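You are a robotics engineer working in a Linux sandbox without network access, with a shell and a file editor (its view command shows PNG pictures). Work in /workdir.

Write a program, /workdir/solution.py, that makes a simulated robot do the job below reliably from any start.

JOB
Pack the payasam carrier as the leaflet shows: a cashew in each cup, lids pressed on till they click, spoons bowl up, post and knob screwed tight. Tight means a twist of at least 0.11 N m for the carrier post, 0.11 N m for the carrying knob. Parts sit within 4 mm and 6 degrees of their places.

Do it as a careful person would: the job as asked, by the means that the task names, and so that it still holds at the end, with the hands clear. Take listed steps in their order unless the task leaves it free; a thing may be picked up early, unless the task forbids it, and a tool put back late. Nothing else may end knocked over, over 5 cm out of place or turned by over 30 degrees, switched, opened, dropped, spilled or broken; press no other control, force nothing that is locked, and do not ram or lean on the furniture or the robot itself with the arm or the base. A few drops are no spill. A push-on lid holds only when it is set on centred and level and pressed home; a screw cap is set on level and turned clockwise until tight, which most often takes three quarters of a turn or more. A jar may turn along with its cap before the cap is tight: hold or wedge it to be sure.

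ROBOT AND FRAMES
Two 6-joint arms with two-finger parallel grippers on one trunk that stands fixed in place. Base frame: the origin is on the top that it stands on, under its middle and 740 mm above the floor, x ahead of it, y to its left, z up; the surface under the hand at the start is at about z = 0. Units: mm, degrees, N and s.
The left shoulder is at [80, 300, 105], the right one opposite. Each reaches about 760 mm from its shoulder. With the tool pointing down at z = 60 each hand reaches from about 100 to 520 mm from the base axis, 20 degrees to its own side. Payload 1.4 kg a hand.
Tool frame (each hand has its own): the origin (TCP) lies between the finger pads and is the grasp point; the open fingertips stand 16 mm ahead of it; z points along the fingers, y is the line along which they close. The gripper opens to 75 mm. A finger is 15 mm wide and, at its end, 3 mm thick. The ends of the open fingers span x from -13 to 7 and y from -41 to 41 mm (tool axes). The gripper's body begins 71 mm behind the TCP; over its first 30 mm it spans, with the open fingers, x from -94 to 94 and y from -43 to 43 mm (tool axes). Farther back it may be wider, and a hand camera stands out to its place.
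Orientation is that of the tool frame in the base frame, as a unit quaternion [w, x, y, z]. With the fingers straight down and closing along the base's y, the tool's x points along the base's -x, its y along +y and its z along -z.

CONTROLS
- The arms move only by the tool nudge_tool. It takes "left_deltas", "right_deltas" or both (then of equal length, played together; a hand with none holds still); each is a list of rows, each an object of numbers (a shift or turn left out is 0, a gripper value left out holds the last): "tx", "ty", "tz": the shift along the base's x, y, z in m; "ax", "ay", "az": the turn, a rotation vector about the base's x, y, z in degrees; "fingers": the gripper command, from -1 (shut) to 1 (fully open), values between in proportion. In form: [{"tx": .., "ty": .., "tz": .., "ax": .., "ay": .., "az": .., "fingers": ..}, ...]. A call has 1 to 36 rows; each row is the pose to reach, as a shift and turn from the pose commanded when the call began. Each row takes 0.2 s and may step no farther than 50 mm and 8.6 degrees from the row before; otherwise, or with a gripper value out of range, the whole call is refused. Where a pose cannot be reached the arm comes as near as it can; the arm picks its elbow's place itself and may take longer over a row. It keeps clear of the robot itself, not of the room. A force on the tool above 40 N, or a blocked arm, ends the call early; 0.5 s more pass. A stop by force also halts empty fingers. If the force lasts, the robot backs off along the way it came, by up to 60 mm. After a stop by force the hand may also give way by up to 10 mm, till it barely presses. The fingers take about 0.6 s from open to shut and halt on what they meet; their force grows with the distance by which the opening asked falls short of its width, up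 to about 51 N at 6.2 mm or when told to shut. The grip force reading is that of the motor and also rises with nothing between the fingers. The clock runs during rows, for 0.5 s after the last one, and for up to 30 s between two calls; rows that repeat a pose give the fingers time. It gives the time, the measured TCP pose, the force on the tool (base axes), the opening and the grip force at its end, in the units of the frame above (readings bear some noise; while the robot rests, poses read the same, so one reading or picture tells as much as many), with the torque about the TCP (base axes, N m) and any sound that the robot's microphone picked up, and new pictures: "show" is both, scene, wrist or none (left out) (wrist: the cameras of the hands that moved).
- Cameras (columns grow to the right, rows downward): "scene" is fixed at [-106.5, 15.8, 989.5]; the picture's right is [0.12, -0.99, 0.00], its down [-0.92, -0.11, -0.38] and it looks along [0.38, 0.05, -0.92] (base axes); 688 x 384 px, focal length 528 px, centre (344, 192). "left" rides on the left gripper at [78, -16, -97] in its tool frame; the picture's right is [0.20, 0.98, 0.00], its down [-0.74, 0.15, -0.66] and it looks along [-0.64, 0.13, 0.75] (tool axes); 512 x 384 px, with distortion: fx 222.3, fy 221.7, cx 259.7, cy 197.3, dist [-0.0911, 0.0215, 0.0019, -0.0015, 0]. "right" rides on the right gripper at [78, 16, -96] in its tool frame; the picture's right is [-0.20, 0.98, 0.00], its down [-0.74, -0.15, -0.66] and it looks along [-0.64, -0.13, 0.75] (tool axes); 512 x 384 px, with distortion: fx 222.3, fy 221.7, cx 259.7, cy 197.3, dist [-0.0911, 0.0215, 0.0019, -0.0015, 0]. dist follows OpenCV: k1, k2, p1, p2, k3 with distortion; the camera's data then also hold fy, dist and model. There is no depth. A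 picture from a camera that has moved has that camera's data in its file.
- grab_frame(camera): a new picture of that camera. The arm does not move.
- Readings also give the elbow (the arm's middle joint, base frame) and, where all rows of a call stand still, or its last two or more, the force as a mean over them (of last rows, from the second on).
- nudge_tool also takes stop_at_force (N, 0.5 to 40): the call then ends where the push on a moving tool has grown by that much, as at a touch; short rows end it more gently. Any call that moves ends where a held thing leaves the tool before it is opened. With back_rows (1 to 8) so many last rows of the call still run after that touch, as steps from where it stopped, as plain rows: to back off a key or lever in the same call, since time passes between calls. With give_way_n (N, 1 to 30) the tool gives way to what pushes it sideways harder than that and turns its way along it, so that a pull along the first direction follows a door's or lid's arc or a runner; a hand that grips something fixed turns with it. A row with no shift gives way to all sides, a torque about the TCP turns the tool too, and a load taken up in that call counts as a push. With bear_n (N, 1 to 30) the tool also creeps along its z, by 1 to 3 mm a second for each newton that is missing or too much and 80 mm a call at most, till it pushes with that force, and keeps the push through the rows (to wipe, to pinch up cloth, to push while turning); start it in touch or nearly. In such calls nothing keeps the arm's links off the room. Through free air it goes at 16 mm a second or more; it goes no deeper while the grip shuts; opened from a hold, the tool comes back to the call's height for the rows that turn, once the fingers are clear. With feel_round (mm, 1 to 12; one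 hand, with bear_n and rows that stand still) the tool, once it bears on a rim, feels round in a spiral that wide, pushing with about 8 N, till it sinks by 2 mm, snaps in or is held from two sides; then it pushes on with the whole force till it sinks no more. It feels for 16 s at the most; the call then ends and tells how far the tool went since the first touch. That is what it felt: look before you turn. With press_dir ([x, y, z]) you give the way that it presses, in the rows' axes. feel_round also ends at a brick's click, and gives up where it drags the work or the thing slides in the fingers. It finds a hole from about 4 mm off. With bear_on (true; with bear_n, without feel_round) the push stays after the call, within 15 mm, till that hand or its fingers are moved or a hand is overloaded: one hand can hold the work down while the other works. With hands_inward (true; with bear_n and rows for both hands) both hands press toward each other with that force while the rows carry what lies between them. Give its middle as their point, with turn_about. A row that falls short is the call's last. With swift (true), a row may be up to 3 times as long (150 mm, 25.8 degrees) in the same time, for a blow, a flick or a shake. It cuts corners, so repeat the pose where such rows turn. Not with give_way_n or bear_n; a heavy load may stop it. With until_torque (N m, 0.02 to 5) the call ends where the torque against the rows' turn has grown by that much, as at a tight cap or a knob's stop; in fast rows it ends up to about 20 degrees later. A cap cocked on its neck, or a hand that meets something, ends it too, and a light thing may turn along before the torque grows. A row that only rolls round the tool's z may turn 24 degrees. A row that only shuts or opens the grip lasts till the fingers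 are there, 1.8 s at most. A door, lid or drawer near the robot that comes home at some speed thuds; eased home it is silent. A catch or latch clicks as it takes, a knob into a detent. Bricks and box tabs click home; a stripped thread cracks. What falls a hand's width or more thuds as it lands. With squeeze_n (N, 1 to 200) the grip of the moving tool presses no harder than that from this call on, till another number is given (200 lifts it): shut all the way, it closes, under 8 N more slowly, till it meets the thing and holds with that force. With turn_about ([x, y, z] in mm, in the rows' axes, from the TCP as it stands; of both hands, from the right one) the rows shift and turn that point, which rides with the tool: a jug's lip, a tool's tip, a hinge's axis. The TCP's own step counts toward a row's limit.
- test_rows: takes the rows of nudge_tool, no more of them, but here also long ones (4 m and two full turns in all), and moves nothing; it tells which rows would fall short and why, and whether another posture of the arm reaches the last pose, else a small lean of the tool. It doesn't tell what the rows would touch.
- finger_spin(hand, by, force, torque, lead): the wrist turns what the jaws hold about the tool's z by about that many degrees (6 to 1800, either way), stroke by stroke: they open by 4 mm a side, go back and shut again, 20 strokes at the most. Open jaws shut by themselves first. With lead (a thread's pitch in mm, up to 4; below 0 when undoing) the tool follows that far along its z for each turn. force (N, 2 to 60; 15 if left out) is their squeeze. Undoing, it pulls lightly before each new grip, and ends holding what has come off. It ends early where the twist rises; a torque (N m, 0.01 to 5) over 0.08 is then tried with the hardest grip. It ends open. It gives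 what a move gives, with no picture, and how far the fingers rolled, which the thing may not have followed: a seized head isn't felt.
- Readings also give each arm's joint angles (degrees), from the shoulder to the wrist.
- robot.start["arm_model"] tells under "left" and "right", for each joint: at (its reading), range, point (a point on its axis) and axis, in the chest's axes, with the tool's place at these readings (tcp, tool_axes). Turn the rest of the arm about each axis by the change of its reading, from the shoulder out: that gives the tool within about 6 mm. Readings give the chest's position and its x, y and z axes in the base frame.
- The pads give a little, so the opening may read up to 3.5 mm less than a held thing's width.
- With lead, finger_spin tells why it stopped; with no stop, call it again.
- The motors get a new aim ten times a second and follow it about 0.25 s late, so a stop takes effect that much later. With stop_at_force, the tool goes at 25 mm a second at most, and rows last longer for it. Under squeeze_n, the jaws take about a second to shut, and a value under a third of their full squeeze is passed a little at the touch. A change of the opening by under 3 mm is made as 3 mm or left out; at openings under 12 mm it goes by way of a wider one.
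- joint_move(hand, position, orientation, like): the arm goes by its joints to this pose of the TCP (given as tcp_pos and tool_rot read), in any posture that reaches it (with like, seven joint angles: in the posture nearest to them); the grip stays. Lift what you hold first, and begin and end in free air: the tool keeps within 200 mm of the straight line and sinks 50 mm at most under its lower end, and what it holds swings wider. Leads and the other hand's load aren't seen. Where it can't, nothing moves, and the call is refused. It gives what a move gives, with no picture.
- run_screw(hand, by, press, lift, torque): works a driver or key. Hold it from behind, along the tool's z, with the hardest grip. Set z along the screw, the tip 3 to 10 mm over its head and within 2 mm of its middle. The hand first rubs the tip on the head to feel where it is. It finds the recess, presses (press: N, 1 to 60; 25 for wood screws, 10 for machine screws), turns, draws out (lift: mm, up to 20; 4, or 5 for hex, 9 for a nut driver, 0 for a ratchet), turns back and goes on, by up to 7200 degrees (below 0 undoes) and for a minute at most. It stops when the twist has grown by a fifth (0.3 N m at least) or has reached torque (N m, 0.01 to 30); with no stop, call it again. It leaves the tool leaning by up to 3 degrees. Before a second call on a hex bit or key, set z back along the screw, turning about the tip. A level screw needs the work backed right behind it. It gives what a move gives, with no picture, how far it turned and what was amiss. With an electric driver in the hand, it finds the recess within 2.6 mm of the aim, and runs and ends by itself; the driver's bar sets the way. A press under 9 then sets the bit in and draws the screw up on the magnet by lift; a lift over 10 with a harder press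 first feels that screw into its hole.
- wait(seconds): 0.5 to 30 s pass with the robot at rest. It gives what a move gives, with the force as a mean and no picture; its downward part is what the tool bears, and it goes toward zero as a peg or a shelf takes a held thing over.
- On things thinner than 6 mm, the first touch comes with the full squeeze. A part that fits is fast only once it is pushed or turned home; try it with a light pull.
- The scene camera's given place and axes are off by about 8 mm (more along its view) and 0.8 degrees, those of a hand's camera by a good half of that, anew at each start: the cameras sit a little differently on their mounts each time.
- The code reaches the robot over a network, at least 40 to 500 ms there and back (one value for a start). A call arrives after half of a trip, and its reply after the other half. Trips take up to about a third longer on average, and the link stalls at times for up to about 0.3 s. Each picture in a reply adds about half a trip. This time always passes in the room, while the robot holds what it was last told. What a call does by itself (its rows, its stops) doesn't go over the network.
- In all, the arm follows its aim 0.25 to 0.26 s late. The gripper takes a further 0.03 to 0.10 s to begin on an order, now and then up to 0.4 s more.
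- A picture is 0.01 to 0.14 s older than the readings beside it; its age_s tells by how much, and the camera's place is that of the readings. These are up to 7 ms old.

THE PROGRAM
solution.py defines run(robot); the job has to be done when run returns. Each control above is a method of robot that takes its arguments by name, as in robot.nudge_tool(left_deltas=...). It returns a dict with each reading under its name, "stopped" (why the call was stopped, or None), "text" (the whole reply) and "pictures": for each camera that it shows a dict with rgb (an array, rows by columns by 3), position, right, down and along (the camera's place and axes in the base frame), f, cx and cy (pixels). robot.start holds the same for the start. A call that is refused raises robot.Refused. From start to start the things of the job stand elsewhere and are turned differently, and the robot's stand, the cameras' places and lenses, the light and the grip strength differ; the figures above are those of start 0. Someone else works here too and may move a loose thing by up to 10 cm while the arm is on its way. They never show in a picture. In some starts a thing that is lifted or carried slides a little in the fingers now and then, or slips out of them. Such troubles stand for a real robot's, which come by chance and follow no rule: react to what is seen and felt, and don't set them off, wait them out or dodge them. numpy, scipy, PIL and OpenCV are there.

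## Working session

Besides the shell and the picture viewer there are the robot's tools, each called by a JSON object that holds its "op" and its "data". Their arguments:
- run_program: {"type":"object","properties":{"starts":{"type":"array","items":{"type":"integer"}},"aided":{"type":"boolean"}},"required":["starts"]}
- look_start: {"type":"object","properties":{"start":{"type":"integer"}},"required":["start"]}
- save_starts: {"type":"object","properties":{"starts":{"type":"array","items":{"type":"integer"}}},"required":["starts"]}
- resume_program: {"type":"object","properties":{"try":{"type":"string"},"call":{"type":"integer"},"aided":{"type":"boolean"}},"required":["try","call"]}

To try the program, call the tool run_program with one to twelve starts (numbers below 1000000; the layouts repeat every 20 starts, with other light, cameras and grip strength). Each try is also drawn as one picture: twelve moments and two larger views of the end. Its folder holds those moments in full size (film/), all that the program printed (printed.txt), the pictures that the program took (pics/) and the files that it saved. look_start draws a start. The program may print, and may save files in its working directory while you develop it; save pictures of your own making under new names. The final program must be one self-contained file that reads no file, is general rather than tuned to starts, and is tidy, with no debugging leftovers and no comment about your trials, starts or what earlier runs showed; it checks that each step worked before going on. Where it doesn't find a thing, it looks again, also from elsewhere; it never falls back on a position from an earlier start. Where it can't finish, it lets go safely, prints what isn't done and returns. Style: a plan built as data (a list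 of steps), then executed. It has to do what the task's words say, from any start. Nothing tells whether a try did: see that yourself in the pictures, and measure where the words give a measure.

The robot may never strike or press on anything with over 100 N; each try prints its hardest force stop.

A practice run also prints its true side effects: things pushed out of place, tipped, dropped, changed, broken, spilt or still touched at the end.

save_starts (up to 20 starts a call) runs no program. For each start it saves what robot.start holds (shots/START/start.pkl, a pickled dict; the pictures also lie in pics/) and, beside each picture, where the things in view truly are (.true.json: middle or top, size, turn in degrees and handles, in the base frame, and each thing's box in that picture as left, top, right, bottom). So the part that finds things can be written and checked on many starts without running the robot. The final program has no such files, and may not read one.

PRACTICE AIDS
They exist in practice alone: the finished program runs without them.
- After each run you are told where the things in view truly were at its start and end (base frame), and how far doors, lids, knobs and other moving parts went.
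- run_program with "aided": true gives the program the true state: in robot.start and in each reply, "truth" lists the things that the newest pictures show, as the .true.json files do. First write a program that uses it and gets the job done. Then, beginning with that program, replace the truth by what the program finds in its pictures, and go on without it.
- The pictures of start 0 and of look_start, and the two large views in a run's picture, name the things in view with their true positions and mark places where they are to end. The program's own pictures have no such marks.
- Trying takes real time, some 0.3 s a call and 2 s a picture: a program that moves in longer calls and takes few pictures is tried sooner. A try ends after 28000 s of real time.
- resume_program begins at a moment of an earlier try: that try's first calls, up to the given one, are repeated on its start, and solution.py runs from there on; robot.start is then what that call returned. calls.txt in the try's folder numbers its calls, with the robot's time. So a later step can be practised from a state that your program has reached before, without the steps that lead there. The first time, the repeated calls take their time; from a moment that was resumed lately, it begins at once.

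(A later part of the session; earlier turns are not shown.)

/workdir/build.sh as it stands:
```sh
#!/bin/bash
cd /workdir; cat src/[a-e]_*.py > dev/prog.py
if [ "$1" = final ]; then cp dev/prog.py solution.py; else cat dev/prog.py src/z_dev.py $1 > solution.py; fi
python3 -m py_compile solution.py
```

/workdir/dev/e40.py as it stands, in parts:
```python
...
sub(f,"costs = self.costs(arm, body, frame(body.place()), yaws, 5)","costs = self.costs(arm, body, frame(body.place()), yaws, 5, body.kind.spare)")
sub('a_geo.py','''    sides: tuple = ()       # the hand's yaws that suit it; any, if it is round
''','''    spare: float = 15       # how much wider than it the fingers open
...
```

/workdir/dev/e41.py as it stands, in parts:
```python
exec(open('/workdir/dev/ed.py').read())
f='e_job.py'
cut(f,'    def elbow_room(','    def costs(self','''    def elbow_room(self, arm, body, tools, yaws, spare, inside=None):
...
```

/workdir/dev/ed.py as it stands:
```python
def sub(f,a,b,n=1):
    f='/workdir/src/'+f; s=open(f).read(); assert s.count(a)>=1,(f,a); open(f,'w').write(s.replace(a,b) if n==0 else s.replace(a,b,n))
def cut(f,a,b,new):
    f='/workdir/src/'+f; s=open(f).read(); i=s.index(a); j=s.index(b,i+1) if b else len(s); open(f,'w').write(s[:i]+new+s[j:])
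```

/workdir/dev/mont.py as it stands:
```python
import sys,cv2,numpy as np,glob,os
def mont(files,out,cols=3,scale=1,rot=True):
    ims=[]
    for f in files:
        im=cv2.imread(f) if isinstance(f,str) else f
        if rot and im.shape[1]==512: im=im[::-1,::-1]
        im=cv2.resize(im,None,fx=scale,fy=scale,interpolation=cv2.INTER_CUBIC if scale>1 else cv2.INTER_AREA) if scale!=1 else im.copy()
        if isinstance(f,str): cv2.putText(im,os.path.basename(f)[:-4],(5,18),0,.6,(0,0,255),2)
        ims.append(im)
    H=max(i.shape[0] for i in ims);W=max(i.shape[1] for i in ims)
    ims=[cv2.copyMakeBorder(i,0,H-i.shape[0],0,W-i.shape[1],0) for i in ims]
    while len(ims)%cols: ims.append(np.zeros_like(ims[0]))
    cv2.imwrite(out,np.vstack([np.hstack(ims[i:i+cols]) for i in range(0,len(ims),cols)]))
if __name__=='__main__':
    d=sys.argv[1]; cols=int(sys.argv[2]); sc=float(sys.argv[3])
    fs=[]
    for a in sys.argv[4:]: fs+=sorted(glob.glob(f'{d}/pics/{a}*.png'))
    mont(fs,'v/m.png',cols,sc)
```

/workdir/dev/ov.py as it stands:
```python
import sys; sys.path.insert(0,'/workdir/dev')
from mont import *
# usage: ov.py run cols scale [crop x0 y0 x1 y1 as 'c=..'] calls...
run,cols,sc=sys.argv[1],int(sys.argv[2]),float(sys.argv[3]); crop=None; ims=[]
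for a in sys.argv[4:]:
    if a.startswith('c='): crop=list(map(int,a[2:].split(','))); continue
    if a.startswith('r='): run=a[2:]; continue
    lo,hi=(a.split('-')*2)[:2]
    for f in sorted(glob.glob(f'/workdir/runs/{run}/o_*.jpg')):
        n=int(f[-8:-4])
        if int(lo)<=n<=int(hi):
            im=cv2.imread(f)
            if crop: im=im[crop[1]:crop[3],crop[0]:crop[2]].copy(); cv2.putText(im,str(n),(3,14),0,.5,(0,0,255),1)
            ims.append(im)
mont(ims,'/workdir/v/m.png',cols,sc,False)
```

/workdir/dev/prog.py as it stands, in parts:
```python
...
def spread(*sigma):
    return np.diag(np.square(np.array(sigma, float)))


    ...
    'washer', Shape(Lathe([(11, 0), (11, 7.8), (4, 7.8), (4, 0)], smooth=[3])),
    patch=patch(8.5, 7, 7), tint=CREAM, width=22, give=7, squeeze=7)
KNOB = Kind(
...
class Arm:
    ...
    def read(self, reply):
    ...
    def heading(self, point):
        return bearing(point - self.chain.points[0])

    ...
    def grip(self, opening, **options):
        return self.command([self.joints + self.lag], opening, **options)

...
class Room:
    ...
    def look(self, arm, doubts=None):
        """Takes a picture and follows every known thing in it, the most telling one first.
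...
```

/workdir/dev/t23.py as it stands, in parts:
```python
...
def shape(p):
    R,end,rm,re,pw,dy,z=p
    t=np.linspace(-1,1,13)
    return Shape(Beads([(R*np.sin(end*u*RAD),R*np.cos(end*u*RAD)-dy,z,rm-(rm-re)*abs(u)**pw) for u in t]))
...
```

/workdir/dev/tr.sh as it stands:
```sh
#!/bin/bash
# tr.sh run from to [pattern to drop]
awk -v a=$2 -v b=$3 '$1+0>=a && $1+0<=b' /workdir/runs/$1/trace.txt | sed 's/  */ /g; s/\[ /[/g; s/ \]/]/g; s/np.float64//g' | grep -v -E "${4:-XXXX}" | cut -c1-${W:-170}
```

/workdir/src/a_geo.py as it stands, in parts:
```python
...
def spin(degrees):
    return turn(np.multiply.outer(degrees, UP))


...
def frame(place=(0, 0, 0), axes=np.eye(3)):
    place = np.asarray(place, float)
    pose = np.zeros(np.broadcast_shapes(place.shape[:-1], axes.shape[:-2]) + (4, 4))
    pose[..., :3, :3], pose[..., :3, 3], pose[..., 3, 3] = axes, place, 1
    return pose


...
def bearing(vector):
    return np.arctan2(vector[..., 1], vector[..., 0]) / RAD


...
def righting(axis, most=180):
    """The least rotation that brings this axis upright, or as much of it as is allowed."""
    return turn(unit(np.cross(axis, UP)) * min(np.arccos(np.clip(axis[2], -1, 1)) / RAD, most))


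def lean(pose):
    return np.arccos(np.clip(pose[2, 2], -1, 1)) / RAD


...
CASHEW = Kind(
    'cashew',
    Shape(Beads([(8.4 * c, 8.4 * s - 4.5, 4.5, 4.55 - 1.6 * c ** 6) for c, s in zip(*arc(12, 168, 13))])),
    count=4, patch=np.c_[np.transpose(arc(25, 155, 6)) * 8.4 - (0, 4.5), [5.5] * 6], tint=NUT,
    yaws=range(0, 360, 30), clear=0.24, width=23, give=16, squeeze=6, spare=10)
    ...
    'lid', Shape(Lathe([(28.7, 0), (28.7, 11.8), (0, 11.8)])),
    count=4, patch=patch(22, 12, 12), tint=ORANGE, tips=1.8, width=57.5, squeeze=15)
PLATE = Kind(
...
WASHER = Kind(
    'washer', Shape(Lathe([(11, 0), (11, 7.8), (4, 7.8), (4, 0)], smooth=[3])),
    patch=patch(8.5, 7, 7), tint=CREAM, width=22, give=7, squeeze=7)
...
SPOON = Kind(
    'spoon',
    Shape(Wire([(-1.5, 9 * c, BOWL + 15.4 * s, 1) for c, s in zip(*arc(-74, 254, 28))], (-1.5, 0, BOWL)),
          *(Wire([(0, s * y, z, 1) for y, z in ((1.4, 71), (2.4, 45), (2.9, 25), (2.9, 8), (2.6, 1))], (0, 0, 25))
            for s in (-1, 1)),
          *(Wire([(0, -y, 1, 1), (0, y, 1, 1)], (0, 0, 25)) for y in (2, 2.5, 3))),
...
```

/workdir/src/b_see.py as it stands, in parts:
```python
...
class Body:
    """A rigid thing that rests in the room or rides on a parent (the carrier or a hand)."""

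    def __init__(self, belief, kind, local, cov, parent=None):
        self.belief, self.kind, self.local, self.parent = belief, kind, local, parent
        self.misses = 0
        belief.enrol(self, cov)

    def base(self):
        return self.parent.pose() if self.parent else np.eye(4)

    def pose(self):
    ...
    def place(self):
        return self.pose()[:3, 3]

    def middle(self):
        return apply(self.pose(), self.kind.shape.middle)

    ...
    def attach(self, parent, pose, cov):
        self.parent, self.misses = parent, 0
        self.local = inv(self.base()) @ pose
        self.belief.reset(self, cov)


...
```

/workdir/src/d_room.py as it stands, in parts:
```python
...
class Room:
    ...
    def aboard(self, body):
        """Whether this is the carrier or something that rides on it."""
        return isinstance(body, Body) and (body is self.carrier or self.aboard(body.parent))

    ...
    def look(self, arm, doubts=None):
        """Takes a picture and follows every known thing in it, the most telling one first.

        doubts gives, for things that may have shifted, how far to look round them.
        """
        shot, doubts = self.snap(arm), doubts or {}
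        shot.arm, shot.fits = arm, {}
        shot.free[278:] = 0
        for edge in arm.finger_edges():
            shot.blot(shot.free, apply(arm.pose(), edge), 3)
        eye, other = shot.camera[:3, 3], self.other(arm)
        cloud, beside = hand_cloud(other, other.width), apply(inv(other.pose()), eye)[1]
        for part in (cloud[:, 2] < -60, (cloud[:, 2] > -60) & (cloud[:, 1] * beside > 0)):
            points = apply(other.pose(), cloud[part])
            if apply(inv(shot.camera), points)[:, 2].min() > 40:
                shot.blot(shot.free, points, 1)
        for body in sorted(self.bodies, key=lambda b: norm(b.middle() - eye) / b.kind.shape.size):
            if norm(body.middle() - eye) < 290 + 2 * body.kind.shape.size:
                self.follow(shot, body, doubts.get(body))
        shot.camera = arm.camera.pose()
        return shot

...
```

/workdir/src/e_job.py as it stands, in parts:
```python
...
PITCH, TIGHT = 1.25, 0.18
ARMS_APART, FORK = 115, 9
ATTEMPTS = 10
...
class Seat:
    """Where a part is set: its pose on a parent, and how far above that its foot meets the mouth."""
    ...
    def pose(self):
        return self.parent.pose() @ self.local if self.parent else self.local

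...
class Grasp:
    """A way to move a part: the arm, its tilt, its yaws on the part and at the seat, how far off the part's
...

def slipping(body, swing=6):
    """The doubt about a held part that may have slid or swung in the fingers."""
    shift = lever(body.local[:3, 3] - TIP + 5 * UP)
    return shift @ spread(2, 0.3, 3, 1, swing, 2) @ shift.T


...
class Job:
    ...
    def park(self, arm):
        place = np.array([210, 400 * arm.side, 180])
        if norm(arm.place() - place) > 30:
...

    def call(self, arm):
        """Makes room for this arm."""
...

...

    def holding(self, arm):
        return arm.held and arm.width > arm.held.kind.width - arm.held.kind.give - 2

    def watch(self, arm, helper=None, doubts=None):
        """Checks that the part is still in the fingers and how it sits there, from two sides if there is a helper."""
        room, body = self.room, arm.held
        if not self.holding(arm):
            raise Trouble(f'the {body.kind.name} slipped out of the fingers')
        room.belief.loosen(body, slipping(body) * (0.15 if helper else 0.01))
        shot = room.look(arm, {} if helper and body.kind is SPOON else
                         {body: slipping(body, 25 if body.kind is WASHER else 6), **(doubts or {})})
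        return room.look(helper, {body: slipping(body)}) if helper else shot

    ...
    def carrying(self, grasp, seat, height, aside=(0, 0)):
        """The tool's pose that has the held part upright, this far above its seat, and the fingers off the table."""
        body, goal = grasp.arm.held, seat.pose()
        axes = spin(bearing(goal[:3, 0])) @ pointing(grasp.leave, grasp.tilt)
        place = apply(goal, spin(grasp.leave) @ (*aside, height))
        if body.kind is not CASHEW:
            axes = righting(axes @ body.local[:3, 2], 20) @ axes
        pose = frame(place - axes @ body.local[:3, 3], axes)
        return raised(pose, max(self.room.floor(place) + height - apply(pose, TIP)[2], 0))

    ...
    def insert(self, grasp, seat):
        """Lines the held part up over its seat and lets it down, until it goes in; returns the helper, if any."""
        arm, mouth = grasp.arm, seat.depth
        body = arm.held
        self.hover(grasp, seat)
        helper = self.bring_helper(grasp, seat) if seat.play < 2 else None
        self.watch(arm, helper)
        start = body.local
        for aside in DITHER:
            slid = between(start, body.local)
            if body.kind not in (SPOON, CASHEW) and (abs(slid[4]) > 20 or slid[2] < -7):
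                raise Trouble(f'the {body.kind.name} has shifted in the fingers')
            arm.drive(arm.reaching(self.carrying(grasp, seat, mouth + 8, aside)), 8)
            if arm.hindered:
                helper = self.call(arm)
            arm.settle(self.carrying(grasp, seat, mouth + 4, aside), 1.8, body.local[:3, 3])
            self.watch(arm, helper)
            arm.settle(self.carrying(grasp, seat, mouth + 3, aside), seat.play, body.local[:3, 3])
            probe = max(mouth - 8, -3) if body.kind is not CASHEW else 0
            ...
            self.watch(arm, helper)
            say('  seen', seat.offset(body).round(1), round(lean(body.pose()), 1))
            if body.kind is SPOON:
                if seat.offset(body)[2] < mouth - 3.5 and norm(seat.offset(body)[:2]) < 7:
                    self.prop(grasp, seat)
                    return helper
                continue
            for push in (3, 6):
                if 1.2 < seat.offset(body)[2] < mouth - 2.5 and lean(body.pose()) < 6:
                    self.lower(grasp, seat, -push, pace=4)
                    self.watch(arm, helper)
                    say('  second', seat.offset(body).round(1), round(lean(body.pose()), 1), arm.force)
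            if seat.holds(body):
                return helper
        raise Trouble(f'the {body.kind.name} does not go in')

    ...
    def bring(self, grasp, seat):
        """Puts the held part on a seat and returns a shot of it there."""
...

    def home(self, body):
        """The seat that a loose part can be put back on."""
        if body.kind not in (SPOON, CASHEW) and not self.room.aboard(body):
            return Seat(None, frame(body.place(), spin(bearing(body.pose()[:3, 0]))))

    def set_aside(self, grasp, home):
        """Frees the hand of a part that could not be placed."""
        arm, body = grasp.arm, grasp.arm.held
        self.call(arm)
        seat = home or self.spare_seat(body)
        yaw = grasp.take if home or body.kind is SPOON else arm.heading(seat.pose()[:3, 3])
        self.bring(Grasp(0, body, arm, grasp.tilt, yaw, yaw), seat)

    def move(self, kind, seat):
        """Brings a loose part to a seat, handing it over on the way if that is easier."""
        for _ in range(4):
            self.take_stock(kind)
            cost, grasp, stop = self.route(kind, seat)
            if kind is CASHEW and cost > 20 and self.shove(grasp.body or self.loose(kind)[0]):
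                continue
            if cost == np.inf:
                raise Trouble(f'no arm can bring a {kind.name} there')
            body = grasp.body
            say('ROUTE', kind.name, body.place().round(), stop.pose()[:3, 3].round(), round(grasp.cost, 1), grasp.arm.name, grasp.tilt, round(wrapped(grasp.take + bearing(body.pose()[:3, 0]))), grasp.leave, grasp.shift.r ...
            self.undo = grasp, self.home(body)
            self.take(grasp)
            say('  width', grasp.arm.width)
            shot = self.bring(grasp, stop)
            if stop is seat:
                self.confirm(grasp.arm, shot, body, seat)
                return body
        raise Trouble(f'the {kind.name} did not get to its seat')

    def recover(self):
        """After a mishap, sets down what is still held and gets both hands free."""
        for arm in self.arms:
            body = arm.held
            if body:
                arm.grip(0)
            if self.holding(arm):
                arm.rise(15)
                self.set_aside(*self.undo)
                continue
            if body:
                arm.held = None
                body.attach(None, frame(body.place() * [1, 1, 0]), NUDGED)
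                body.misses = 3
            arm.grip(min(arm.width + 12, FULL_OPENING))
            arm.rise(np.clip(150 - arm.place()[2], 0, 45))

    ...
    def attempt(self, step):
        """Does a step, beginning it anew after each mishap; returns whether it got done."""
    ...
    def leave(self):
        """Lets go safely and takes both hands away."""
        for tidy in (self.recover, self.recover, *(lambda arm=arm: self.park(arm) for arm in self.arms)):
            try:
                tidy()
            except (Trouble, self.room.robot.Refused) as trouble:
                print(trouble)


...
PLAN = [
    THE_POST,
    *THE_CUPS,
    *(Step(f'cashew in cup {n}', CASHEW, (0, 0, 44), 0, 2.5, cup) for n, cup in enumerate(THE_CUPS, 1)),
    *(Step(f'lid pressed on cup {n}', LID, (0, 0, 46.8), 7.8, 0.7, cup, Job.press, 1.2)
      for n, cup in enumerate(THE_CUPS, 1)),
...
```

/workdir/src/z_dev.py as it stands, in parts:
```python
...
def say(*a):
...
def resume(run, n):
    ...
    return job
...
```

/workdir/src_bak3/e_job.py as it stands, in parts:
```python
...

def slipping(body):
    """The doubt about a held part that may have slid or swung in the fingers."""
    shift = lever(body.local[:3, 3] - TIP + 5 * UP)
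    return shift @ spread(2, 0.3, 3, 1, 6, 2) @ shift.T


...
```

```bash
cd /workdir && W=200 dev/tr.sh 036_start39 486 520 | head -24; grep -E "TRY|squeeze|first|seen|second|TROUBLE" runs/036_start39/trace.txt | sed 's/  */ /g'
```

```text
489 look r [1.5 0.2 1.3] carrier:0.48/0.1 lid:0.66/1.0>[0.5 1.9 -0.1 0. 0.1 -0.3]
491 settle 1 [0. 0.8 2.1] -> [1.3 -0.1 -0.1] [0. -0.4 -0.2]
492 look r [0.9 -0.2 0.4] carrier:0.64/0.1 lid:0.69/1.0
493 settle 0 [0.8 -0.1 1.1] -> [0.8 -0.1 1.1] [0.1 -0.6 -0.1]
494 look r [0.3 -0.1 0.1] carrier:0.65/0.0
495 settle 1 [1.2 -0.2 1.1] -> [0.4 -0.4 -0.2] [-0.1 -0.3 0.3]
500 look r [1.4 -0.3 1.2] carrier:0.68/0.0 lid:0.69/0.7>[0.5 0. 0.2 -0.4 0.7 0.2] 
500 width 56.9
502 squeeze 25 56.9
503 look r [-0. -0.1 0.1] carrier:0.72/0.0 lid:0.65/0.7 
505 squeeze 35 56.6
506 look r [0. -0. 0.1] carrier:0.74/0.0 lid:0.67/0.7 
508 look r [0.1 -0.3 0.] carrier:0.41/0.3 lid:0.69/0.7 
509 helper [150] 128
510 look r [0. -0.2 -0.1] carrier:0.42/0.3 lid:0.67/0.7 
511 look l [-0.6 -0.9 0.4] carrier:0.47/0.6 lid:0.44/0.7>[0.6 0.1 -1.1 -0.1 -0.1 0.1] ERR[0. -0. -3.] 2/1
513 settle 1 [0.5 0.7 3.1] -> [1.7 0.8 -0.1] [0.2 -0.1 -0.2]
517 settle 4 [1.7 0.8 0.9] -> [0. -0.6 -0.1] [0.1 -0.1 0.2]
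518 TRY 0 [0.4 -0.6 24.7] [-0.5 -1. 13.2] [-0.6 -0.3 0.4]
520 settle 1 [1. 0.8 3.9] -> [-0.4 -0.1 0.1] [0.1 -0.1 -0.1]
520 settle 0 [-0.4 -0.1 1.1] -> [-0.4 -0.1 1.1] [0.1 -0.1 -0.1]
502 squeeze 25 56.9
505 squeeze 35 56.6
518 TRY 0 [ 0.4 -0.6 24.7] [-0.5 -1. 13.2] [-0.6 -0.3 0.4]
521 TRY 1 [-0.1 -0.1 25.9] [-1.7 -0.9 13.4] [2. 1. 2.3]
529 TRY 2 [ 0.7 -0.6 23.8] [ 0.5 -0.4 15. ] [3.3 2.7 1. ]
535 TRY 3 [ 0.4 -0.8 24.5] [-0.1 -1.1 13.8] [5.2 3.9 1.4]
543 TRY 4 [ 0.4 -0.5 25.9] [ 0.8 -0.3 14.7] [0.5 1.4 1.7]
551 TRY 5 [ 0.4 -0.2 24.2] [ 0.6 0.5 15.4] [3.9 3.3 1.5]
557 TRY 6 [ 0.6 0.3 11.6] [-0.3 0.8 0.6] [5.2 4.1 3.6]
558 TRY pivot [ 0.1 -0. -0.2 0.1 2. -0.2] [-0.2 -0.2 0.8]
564 TRY 7 [-0.1 0.6 9.9] [1.2 2. 7.9] [4.8 4.9 6. ]
565 TRY pivot [ 0.1 0. -0. -0. 0.9 0.1] [1.6 1.4 8.3]
571 TRY 8 [ 0.3 0.1 10.1] [-0.1 -0. 1.2] [0.8 0.9 4. ]
572 TRY pivot [ 0.1 0. 0.1 -0. 0.3 0.2] [-0.1 -0.7 0.7]
580 TRY 9 [ 0.3 -0.1 10. ] [ 0.9 -0.2 1.4] [0.3 0.1 2.6]
581 TRY pivot [ 0. 0. 0. -0. 0.1 0.1] [ 0.8 -0.1 1.3]
588 TRY 10 [ 0.4 -0.5 12. ] [-0.2 -0.4 1.6] [-0.3 0. 1. ]
589 TRY pivot [ 0. 0. 0. -0. 0. 0.] [-0. -0.9 1.6]
594 TRY 11 [-0.3 0.4 10.7] [-0.2 -0.5 0.5] [-0.3 1.2 3.3]
595 TRY pivot [-0. 0. 0. -0. -0.1 0. ] [-0.1 -0.8 0.8]
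609 first [0.6 1.3 6.8] 0.5 [5.2 4.2 7.5]
612 seen [0.1 1. 7.4] 2.3
621 first [1.2 2.2 8.2] 0.6 [5. 4.9 6.2]
624 seen [1.4 1.6 9.1] 0.9
634 first [0.3 1.4 7.8] 0.4 [4.7 4.9 8. ]
637 seen [0.6 1. 8.2] 0.4
641 first [-1.2 -1.9 0.5] 0.6 [3.6 3.4 2.6]
643 seen [-1.2 -1.9 0.3] 1.3
```

```bash
cd /workdir && cat > dev/e42.py <<'E'
exec(open('/workdir/dev/ed.py').read())
f='e_job.py'
sub('a_geo.py','width=57.5, squeeze=15','width=57.5, squeeze=30')
sub('b_see.py','''rides on a parent (the carrier or a hand)."""
''','''rides on a parent (the carrier or a hand)."""
    squashed = False
''')
sub('b_see.py','self.parent, self.misses = parent, 0','self.parent, self.misses, self.squashed = parent, 0, False')
sub('d_room.py','if norm(body.middle() - eye) < 290 + 2 * body.kind.shape.size:','if norm(body.middle() - eye) < 290 + 2 * body.kind.shape.size and not body.squashed:')
sub(f,'''        self.watch(arm, helper)
        start = body.local
''','''        self.watch(arm, helper)
        if body.kind is WASHER:
            self.clamp(arm)
        start = body.local
''')
sub(f,'''    def holding(self''','''    def clamp(self, arm):
        """Squeezes a soft part so that it cannot swing; it is then too far out of shape to be followed in pictures."""
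        arm.grip(0, squeeze_n=CLAMP)
        arm.held.squashed = True
        say('  clamped', arm.width)

    def holding(self''')
sub(f,'ARMS_APART, FORK = 115, 9','ARMS_APART, FORK, CLAMP = 115, 9, 25')
sub(f,'mouth - 2.5 and lean(body.pose()) < 6:','mouth - 2.5 and lean(body.pose()) < 10:')
sub(f,'righting(axes @ body.local[:3, 2], 20) @ axes','righting(axes @ body.local[:3, 2], 20 if seat.parent else 6) @ axes')
cut(f,'    def home(self','    def move(','''    def home(self, body):
        """The seat that a loose part can be put back on, if any."""
        if body.kind not in (SPOON, CASHEW) and not self.room.aboard(body):
            return Seat(None, frame(body.place(), spin(bearing(body.pose()[:3, 0]))))

    def set_aside(self, anywhere):
        """Frees the hand of a part that could not be placed, where it lay or, failing that, on a spare seat."""
        grasp, home = self.undo
        arm, body, self.undo = grasp.arm, grasp.body, (grasp, None)
        self.call(arm)
        seat = home or (self.clear_spot if anywhere else self.spare_seat)(body)
        yaw = grasp.take if home or seat.parent else arm.heading(seat.pose()[:3, 3])
        self.bring(Grasp(0, body, arm, grasp.tilt, yaw, yaw), seat)

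''')
sub(f,'def recover(self):','def recover(self, anywhere=False):')
sub(f,'self.set_aside(*self.undo)','self.set_aside(anywhere)')
sub(f,'''        for tidy in (self.recover, self.recover, *(lambda arm=arm: self.park(arm) for arm in self.arms)):
            try:
                tidy()''','''        for tidy, how in ((self.recover, False), (self.recover, True), *((self.park, arm) for arm in self.arms)):
            try:
                tidy(how)''')
E
python3 dev/e42.py && cat > dev/x9.py <<'E'
_CANDS = [('035_start23', 735, 15), ('035_start25', 647, 15), ('035_start20', 766, 15), ('035_start21', 741, 15)]
def experiment(robot):
    def gap(c):
        try: j = resume(*c[:2])
        except FileNotFoundError: return 999
        return sum(norm(a.reading[:3, 3] - robot.start[a.name + '_tcp_pos']) for a in j.arms)
    c = min(_CANDS, key=gap); print(c, gap(c))
    job = resume(*c[:2]); globals()["ATTEMPTS"] = 5
    for step in PLAN[:c[2]]:
        if step not in job.done and not job.attempt(step): break
    job.leave(); print('done', len(job.done))
E
grep "CKPT after 13" runs/035_start2[013]/trace.txt; ./build.sh dev/x9.py
```

```text
runs/035_start20/trace.txt:766 CKPT after 13 True
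runs/035_start21/trace.txt:750 CKPT after 13 True
runs/035_start23/trace.txt:735 CKPT after 13 True
```

{"op": "resume_program", "data": {"try": "035_start23", "call": 735, "aided": true}}

```text
start 23: the program ran to its end; ended at 1067 s after 51 calls; force stops 0; side effects: none; picture: runs/037_start23/film.png
truly, at the start (base frame, mm): carrier base middle [265.0, 20.0, 22.0], turned -90.0 degrees; payasam cup middle [238.0, 165.0, 32.0], turned 67.0 degrees; fried cashew middle [197.0, 375.0, 9.0], turned 90.0 degrees; payasam spoon middle [364.0, -140.0, 56.0], turned -90.0 degrees; payasam cup middle [235.0, 263.0, 32.0], turned -178.0 degrees; fried cashew middle [327.0, 333.0, 9.0], turned -21.0 degrees; payasam spoon middle [364.0, -190.0, 56.0], turned -90.0 degrees; payasam cup middle [325.0, 190.0, 32.0], turned 90.0 degrees; fried cashew middle [273.0, 401.0, 9.0], turned 135.0 degrees; payasam spoon middle [364.0, -240.0, 56.0], turned -90.0 degrees; payasam cup middle [325.0, 280.0, 32.0], turned 90.0 degrees; fried cashew middle [224.0, 325.0, 9.0], turned -7.0 degrees; payasam spoon middle [364.0, -290.0, 56.0], turned -90.0 degrees; keeper plate middle [215.0, -333.0, 10.0], turned 90.0 degrees; thick washer middle [300.0, -298.0, 8.0], turned 90.0 degrees; cup lid middle [203.0, -145.0, 10.0], turned 90.0 degrees
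truly, at the end (base frame, mm): carrier base middle [265.0, 20.0, 22.0], turned -90.0 degrees; payasam cup middle [305.0, 62.0, 35.0], turned 57.0 degrees; payasam spoon middle [364.0, -140.0, 56.0], turned -90.0 degrees; payasam cup middle [225.0, -20.0, 35.0], turned 91.0 degrees; payasam spoon middle [364.0, -190.0, 56.0], turned -90.0 degrees; payasam cup middle [304.0, -19.0, 35.0], turned 60.0 degrees; payasam spoon middle [364.0, -240.0, 56.0], turned -90.0 degrees; payasam cup middle [225.0, 61.0, 35.0], turned 30.0 degrees; payasam spoon middle [364.0, -290.0, 56.0], turned -90.0 degrees; keeper plate middle [265.0, 20.0, 74.0], turned -165.0 degrees; thick washer middle [265.0, 21.0, 84.0], turned 130.0 degrees; cup lid middle [225.0, -20.0, 60.0], turned 53.0 degrees; cup lid middle [225.0, 61.0, 60.0], turned 170.0 degrees; cup lid middle [305.0, 62.0, 60.0], turned 132.0 degrees; cup lid middle [304.0, -19.0, 61.0], turned 111.0 degrees; carrier post middle [265.0, 20.0, 53.0], turned 151.0 degrees
('035_start23', 735, 15) 1.0141428428542916
done 15
real 58 cpu 4
```

{"op": "resume_program", "data": {"try": "035_start25", "call": 647, "aided": true}}

```text
start 25: the program ran to its end; ended at 1261 s after 214 calls; force stops 0; side effects: none; picture: runs/038_start25/film.png
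truly, at the start (base frame, mm): carrier base middle [315.0, 120.0, 22.0], turned -90.0 degrees; payasam cup middle [247.0, 289.0, 32.0], turned 83.0 degrees; payasam spoon middle [414.0, -40.0, 56.0], turned -90.0 degrees; fried cashew middle [407.0, 472.0, 9.0], turned 20.0 degrees; payasam spoon middle [414.0, -90.0, 56.0], turned -90.0 degrees; payasam cup middle [362.0, 292.0, 32.0], turned 65.0 degrees; fried cashew middle [206.0, 353.0, 9.0], turned 21.0 degrees; payasam spoon middle [414.0, -140.0, 56.0], turned -90.0 degrees; payasam cup middle [324.0, 394.0, 32.0], turned 112.0 degrees; fried cashew middle [396.0, 368.0, 9.0], turned 86.0 degrees; payasam spoon middle [414.0, -190.0, 56.0], turned -90.0 degrees; keeper plate middle [265.0, -233.0, 10.0], turned 90.0 degrees; thick washer middle [350.0, -198.0, 8.0], turned 90.0 degrees; cup lid middle [241.0, -33.0, 10.0], turned 124.0 degrees; cup lid middle [238.0, -131.0, 10.0], turned -61.0 degrees; cup lid middle [337.0, -45.0, 10.0], turned 90.0 degrees
truly, at the end (base frame, mm): carrier base middle [315.0, 120.0, 22.0], turned -90.0 degrees; payasam cup middle [274.0, 81.0, 35.0], turned 12.0 degrees; payasam spoon middle [415.0, -40.0, 56.0], turned -90.0 degrees; payasam cup middle [355.0, 161.0, 35.0], turned -29.0 degrees; payasam spoon middle [414.0, -90.0, 56.0], turned -90.0 degrees; payasam cup middle [274.0, 161.0, 35.0], turned 35.0 degrees; payasam spoon middle [414.0, -139.0, 56.0], turned -92.0 degrees; payasam cup middle [355.0, 81.0, 35.0], turned 53.0 degrees; payasam spoon middle [415.0, -190.0, 56.0], turned -91.0 degrees; keeper plate middle [315.0, 120.0, 74.0], turned 131.0 degrees; thick washer middle [315.0, 120.0, 84.0], turned 79.0 degrees; cup lid middle [274.0, 81.0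, 60.0], turned -136.0 degrees; cup lid middle [355.0, 81.0, 60.0], turned 19.0 degrees; cup lid middle [274.0, 161.0, 60.0], turned 100.0 degrees; cup lid middle [355.0, 161.0, 60.0], turned 170.0 degrees; carrying knob middle [358.0, -257.0, 25.0], turned 90.0 degrees
('035_start25', 647, 15) 0.31462643699419207
lid pressed on cup 4: something is under the left hand's fingers
washer on the post: something is in the right hand's way
done 15
real 335 cpu 48
```

```bash
cd /workdir && W=170 dev/tr.sh 037_start23 735 800 'look l'; echo; W=170 dev/tr.sh 038_start25 647 900 'look' ; python3 dev/ov.py 038_start25 4 0.95 c=200,160,580,460 650-690
```

```text
735 STEP 14 washer on the post
735 ROUTE washer [299. -296. 4.] [264. 22. 79.] 2.7 right 25.0 0 340.0 [-0. 0. 0.] direct
738 look r [0.1 -0.1 0.] washer:0.47/1.0
740 settle 1 [1.6 -1. 2.] -> [-0.7 -0. -1.] [0. 0. 0.]
741 look r [0.1 0.2 -0.1] washer:0.42/1.0
743 settle 1 [-0.2 -0.4 3.1] -> [-0.7 -0.2 -1.1] [-0. 0.3 -0.1]
744 look r [0.1 -0.1 -0.2] stand:0.29/0.7
745 settle 1 [-0.6 -0.2 -1.3] -> [0.6 -0.3 0.9] [-0.1 -0.3 -0.1]
750 look r [-0.1 -0.3 0.2] washer:0.62/0.5>[0.1 0. -0.2 -0. 3. 0.] ERR[-1. -0. -1.] 0/3
750 width 20.2
752 look r [-0.6 0.1 0.2] carrier:0.38/0.2 washer:0.53/0.5 ERR[1. -1. -2.] 3/1
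753 helper [102] 123
754 look r [0.1 -0.3 0.] carrier:0.32/0.2 washer:0.51/0.5 ERR[0. -0. -2.] 3/1
756 clamped 18.4
760 settle 3 [0.8 0.1 3.5] -> [-0.6 -0.7 -1.3] [-0.1 0.1 -0.]
761 look r [-0.1 -0.3 0.3] carrier:0.40/0.2 ERR[0. 0. -1.] 4/0
765 settle 3 [-0.7 -0.9 -0.] -> [0.5 -0.1 0.4] [-0. -0.2 0.2]
766 first [-0.2 0.1 16.3] 0.1 [-0.1 0.2 2.8]
767 look r [-0.1 0. 0.3] carrier:0.35/0.2 ERR[-0. -0. -2.] 4/0
768 seen [-0.2 0.1 16.6] 0.1
770 look r [-0.5 -0.2 -0.1] carrier:0.42/0.2 ERR[-0. -0. -1.] 4/0
771 second [-0.1 0.2 1.3] 0.1 [0.3 0.6 3.4]
773 look r [0.1 -0. 0.1] carrier:0.40/0.2 ERR[-0. 0. -1.] 4/0
774 second [-0. 0.2 1.3] 0.2 [1.9 4.5 7.1]
778 look r [0. -0.3 0.1] carrier:0.39/0.2 washer:0.31/0.8>[0.5 -0.1 0.1 1.9 1.6 0.1]
778 placed [0.6 -0.1 0.9] 2.5 0.31
778 TRUE washer [0. 1.] 84.0 tilt 0 yaw 40
778 CKPT after 14 True

647 STEP 12 lid pressed on cup 4
647 ROUTE lid [239. -32. 4.] [272. 82. 54.] 9.4 left 0.0 -40 10.0 [2. -2. 0.] direct
653 settle 3 [0.5 -1.7 -1.4] -> [-0.5 0.1 -1.4] [0.1 0.3 -0.4]
657 settle 3 [-0.8 0.3 -2.1] -> [-0. 0.2 0.9] [-0. -0. -0.1]
660 TROUBLE something is under the left hand's fingers
664 ROUTE lid [239. -32. 4.] [272. 82. 54.] 12.3 right 5.0 -40 130.0 [2. -2. 0.] direct
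668 settle 0 [-0.4 0.3 -0.5] -> [-0.4 0.3 -0.5] [0.5 -0.2 -0.1]
672 settle 3 [-0.9 -0. -0.6] -> [-0.8 0.2 -0.5] [0.1 0.1 -0.]
677 width 57.2
680 ! left hand out of reach, approached as far as the arm can: row 16 (row 16: the arm would meet the robot's body; short by 19.0 mm and 0.0 degrees) []
680 helper [200] 131
685 settle 2 [-1.4 1.8 -0.1] -> [-1.2 0.3 -0.] [-0.3 0.3 0.2]
692 settle 5 [-1.3 0.1 0.5] -> [0.2 -0.3 -0.1] [-0.1 0.2 0.1]
693 first [-0.6 -0.3 0.3] 0.3 [4.2 7.7 2.3]
695 seen [-0.3 -0. 0.1] 0.2
699 placed [-0.4 0.3 -0.8] 1.2 0.57
705 settle 1 [1.4 -0.4 2.9] -> [0.4 0.1 -0.8] [0.3 0.6 -0.2]
706 press 12 [0.4 -0.4 1.3] [3.8 -2.4 13.6]
707 ! heard: snap ['heard']
707 press 18 [0.7 -0.7 0.] [3.8 -2.1 19.2]
712 TRUE lid [-0.9 1.2] 61.0 tilt 0 yaw 44
712 CKPT after 12 True
712 STEP 13 keeper plate on the post
712 ROUTE plate [263. -232. 4.] [312. 121. 67.] 1.0 right 20.0 20 10.0 [0. 0. 0.] direct
717 settle 1 [-2.1 -0.5 0.] -> [-0.8 -0.3 -0.] [0.1 0.1 -0.2]
723 settle 4 [-2.1 -0. 2.5] -> [-0.2 0.4 1.] [0.3 -0.1 -0.4]
726 settle 2 [0.4 1. 1.7] -> [-0. -0.1 0.2] [-0.1 -0.1 0.1]
731 width 18.7
734 helper [154] 128
739 settle 2 [-0.1 3.4 2.1] -> [-0.5 0.9 -0.3] [0.1 0.1 0.2]
744 settle 3 [-0.6 0.8 0.1] -> [0.6 0. 0.9] [-0.1 -0.2 0.2]
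745 first [0.7 0.9 24.] 0.3 [3.2 6.2 1.9]
747 seen [1. 0.6 23.9] 0.4
750 second [0.2 0.4 -0.1] 0.1 [4.4 7.4 2.]
754 placed [0.8 0.1 -0.4] 0.6 0.55
754 TRUE plate [0. 0.] 74.0 tilt 0 yaw 41
754 CKPT after 13 True
754 STEP 14 washer on the post
754 ROUTE washer [348. -197. 4.] [312. 121. 79.] 1.7 right 20.0 10 10.0 [-0. 0. 0.] direct
763 settle 5 [-5.5 0.2 -1.2] -> [0.1 -0.7 -0.3] [-0.1 -0. -0.2]
767 settle 2 [0. -0. 2.6] -> [0.4 0.8 -0.7] [0.1 0.2 0.4]
770 settle 2 [0.9 1.3 -0.7] -> [1.1 -0.2 0.1] [0.2 0.2 0.2]
775 width 19.1
778 helper [154] 120
781 clamped 17.6
790 settle 8 [4.6 3. 5.1] -> [2.1 2.3 -1.3] [14.9 -8.8 -0.1]
795 TROUBLE something is in the right hand's way
805 settle 1 [-0.3 -1. 2.9] -> [-0.5 -0.9 -1.4] [-0.2 0.2 -0.3]
810 ROUTE washer [351. -197. 3.] [312. 121. 79.] 3.0 right 20.0 82 20.0 [-0. 0. 0.] direct
814 settle 1 [2. 1. 0.5] -> [-0.3 -0.9 -1.] [-0.5 0.4 -0.2]
817 settle 1 [0.5 -1.6 1.3] -> [0.4 0.4 -0.2] [-0. -0.1 0.4]
818 settle 0 [0.7 0.7 -0.] -> [0.7 0.7 -0.] [0.2 0.1 0.3]
823 width 19.8
826 helper [152] 122
829 clamped 17.6
834 settle 4 [-0.3 0.3 -6.2] -> [1.8 -0.1 1.] [-0. -0. -0.1]
843 settle 7 [2. -0.3 2.3] -> [0. -0.3 0.8] [-0. 0. -0.1]
844 first [-0.4 -0.3 10.] 0.6 [4.3 6.8 1.7]
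846 seen [-0.5 -0.2 9.8] 0.6
849 second [-0.3 -0.3 1.] 0.1 [2.9 6.8 4.2]
853 placed [1.1 -0.3 -0.] 1.6 0.49
853 TRUE washer [0. 0.] 84.0 tilt 0 yaw -11
853 CKPT after 14 True
```

View /workdir/v/m.png

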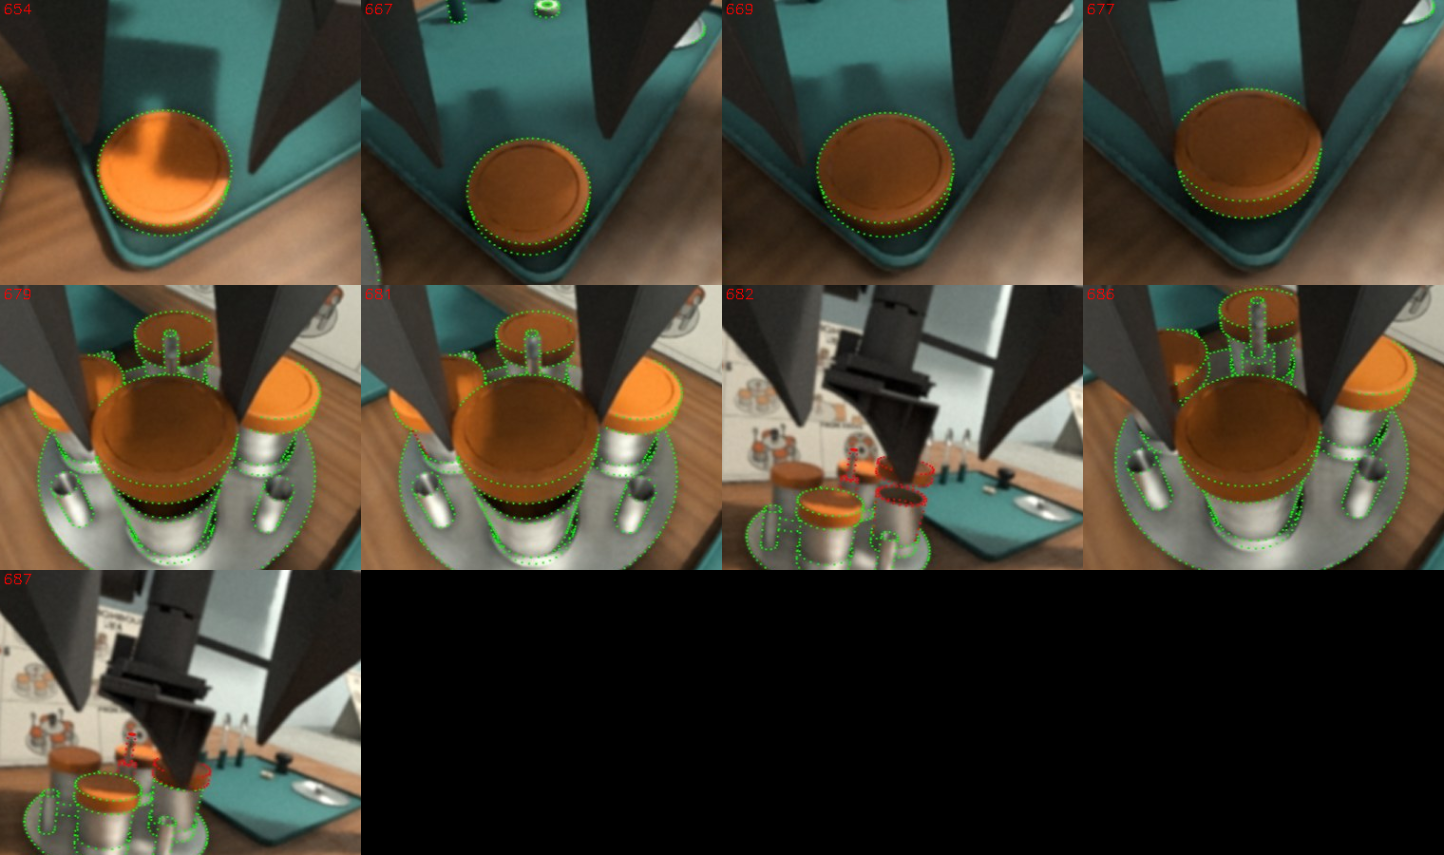

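```bash
cd /workdir && W=190 dev/tr.sh 038_start25 754 846 ; python3 dev/ov.py 038_start25 4 2.4 c=310,260,460,390 768 775 777 779 791 801 823 825
```

```text
754 look r [-0.2 0.2 0.8] carrier:0.36/0.2 plate:0.55/0.9>[0.8 -0.6 -0.5 -0.6 0.1 0.]
754 placed [0.8 0.1 -0.4] 0.6 0.55
754 TRUE plate [0. 0.] 74.0 tilt 0 yaw 41
754 CKPT after 13 True
754 STEP 14 washer on the post
754 ROUTE washer [348. -197. 4.] [312. 121. 79.] 1.7 right 20.0 10 10.0 [-0. 0. 0.] direct
757 look r [0.3 0.1 0.1] washer:0.49/1.0
763 settle 5 [-5.5 0.2 -1.2] -> [0.1 -0.7 -0.3] [-0.1 -0. -0.2]
764 look r [0. -0.2 -0.5] washer:0.45/1.0
767 settle 2 [0. -0. 2.6] -> [0.4 0.8 -0.7] [0.1 0.2 0.4]
768 look r [0.5 0.4 0.]
770 settle 2 [0.9 1.3 -0.7] -> [1.1 -0.2 0.1] [0.2 0.2 0.2]
775 look r [0.7 -0.2 -0.3] washer:0.48/0.5 ERR[2. 1. -2.] 1/1
775 width 19.1
777 look r [-0.6 0.1 0.8] carrier:0.38/0.2 washer:0.49/0.6>[-4.1 -0.5 -1.6 -0.2 -50.4 -1.] ERR[1. 0. 0.] 1/50
778 helper [154] 120
779 look r [0.4 -0.3 -0.1] carrier:0.37/0.2 washer:0.48/0.5>[0.1 -0. -0.5 -0.1 -1.8 -0.3] ERR[0. 1. 1.] 1/52
780 look l [0.3 -0.4 -0.8] carrier:0.43/0.5 washer:0.12/0.6 ERR[0. 1. 1.] 1/52
781 clamped 17.6
790 settle 8 [4.6 3. 5.1] -> [2.1 2.3 -1.3] [14.9 -8.8 -0.1]
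791 look r [-0.1 -0.3 -0.1] carrier:0.38/0.3 ERR[0. 0. -0.] 3/49
792 look l [0.3 -0.3 0.5] carrier:0.42/0.5 ERR[0. 0. -0.] 3/49
795 TROUBLE something is in the right hand's way
803 look r [0.8 -0.3 0.3] ERR[2. 0. 0.] 5/46
805 settle 1 [-0.3 -1. 2.9] -> [-0.5 -0.9 -1.4] [-0.2 0.2 -0.3]
810 look r [0.2 0. -0.1] washer:0.47/1.0>[0.2 -0. -2.7 0.6 0.1 -0.]
810 ROUTE washer [351. -197. 3.] [312. 121. 79.] 3.0 right 20.0 82 20.0 [-0. 0. 0.] direct
812 look r [0.8 0.7 -0.2] carrier:0.38/0.3 washer:0.42/1.0>[-0.7 0.1 0.9 -0.8 0.7 0.]
814 settle 1 [2. 1. 0.5] -> [-0.3 -0.9 -1.] [-0.5 0.4 -0.2]
815 look r [0.3 0.2 -0.2] carrier:0.30/0.2 washer:0.41/1.0
817 settle 1 [0.5 -1.6 1.3] -> [0.4 0.4 -0.2] [-0. -0.1 0.4]
818 look r [0.2 0.3 0.] carrier:0.32/0.2
818 settle 0 [0.7 0.7 -0.] -> [0.7 0.7 -0.] [0.2 0.1 0.3]
823 look r [0.3 0.1 -0.1] carrier:0.35/0.3 washer:0.50/0.6>[-0.3 0. 0.2 0.3 -2.1 -0.2] ERR[1. 0. -2.] 0/1
823 width 19.8
825 look r [-0.7 -0.1 0.9] carrier:0.34/0.2 washer:0.52/0.6 ERR[0. -0. -1.] 2/2
826 helper [152] 122
827 look r [0.2 -0.3 -0.1] carrier:0.31/0.2 washer:0.51/0.5>[0.2 0. -0.2 0. 2.7 -0.] ERR[0. 0. -1.] 2/1
828 look l [0. -0.5 -0.2] carrier:0.44/0.5 washer:0.34/0.4 ERR[0. 0. -1.] 2/1
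829 clamped 17.6
834 settle 4 [-0.3 0.3 -6.2] -> [1.8 -0.1 1.] [-0. -0. -0.1]
835 look r [0.2 -0.2 0.2] carrier:0.38/0.2 ERR[-0. -0. -1.] 2/0
836 look l [0.4 0. 0.2] carrier:0.41/0.5 ERR[-0. -0. -1.] 2/0
843 settle 7 [2. -0.3 2.3] -> [0. -0.3 0.8] [-0. 0. -0.1]
844 first [-0.4 -0.3 10.] 0.6 [4.3 6.8 1.7]
845 look r [-0.1 -0.1 -0.2] carrier:0.43/0.2 ERR[-0. 1. -2.] 2/1
846 look l [0.2 0. 0.] carrier:0.41/0.5 ERR[-0. 1. -2.] 2/1
846 seen [-0.5 -0.2 9.8] 0.6
```

View /workdir/v/m.png

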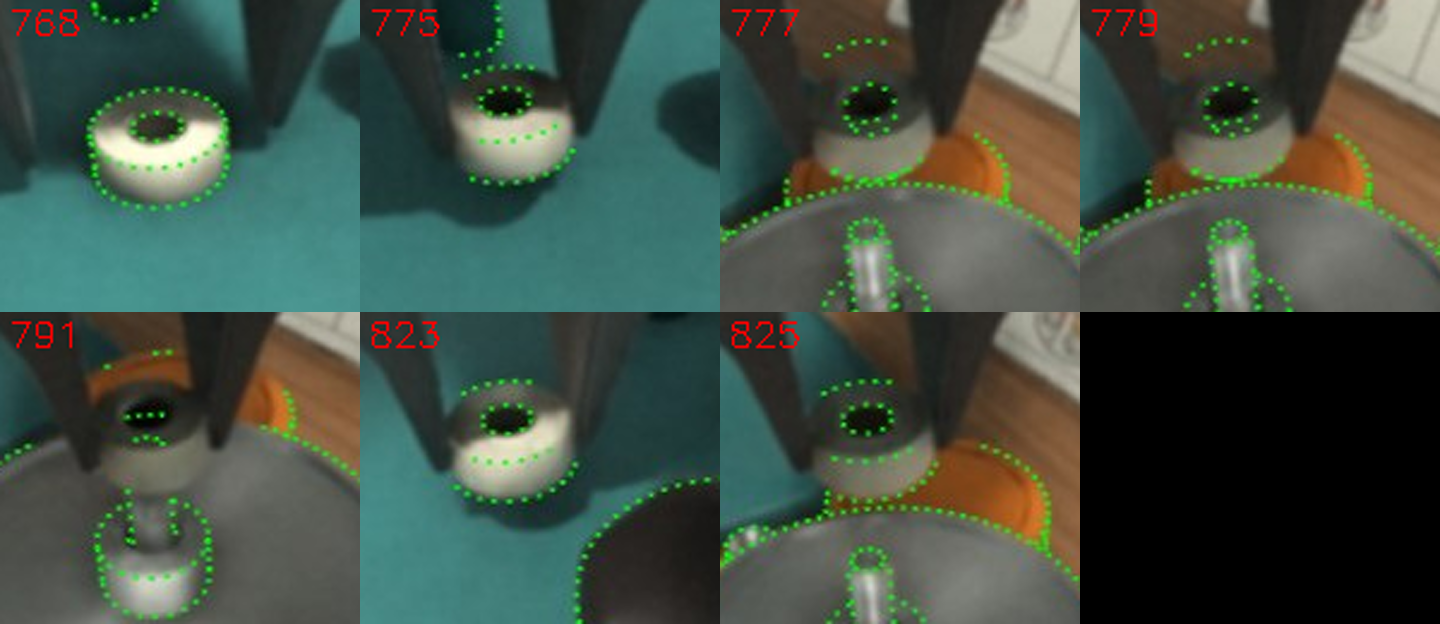

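```bash
cd /workdir && cat > dev/e43.py <<'E'
exec(open('/workdir/dev/ed.py').read())
f='e_job.py'
sub(f,'''        shot = room.look(arm, {} if helper and body.kind is SPOON else
                         {body: slipping(body, 25 if body.kind is WASHER else 6), **(doubts or {})})''','''        shot = room.look(arm, {} if helper and body.kind is SPOON else {body: slipping(body), **(doubts or {})})''')
sub(f,'def slipping(body, swing=6):','def slipping(body):')
sub(f,'spread(2, 0.3, 3, 1, swing, 2)','spread(2, 0.3, 3, 1, 6, 2)')
sub('a_geo.py','give=7, squeeze=7','give=7, squeeze=5')
E
python3 dev/e43.py && ./build.sh && cp dev/prog.py dev/prog039.py && rm -rf src_bak5 && cp -r src src_bak5
```

```text
(no output)
```

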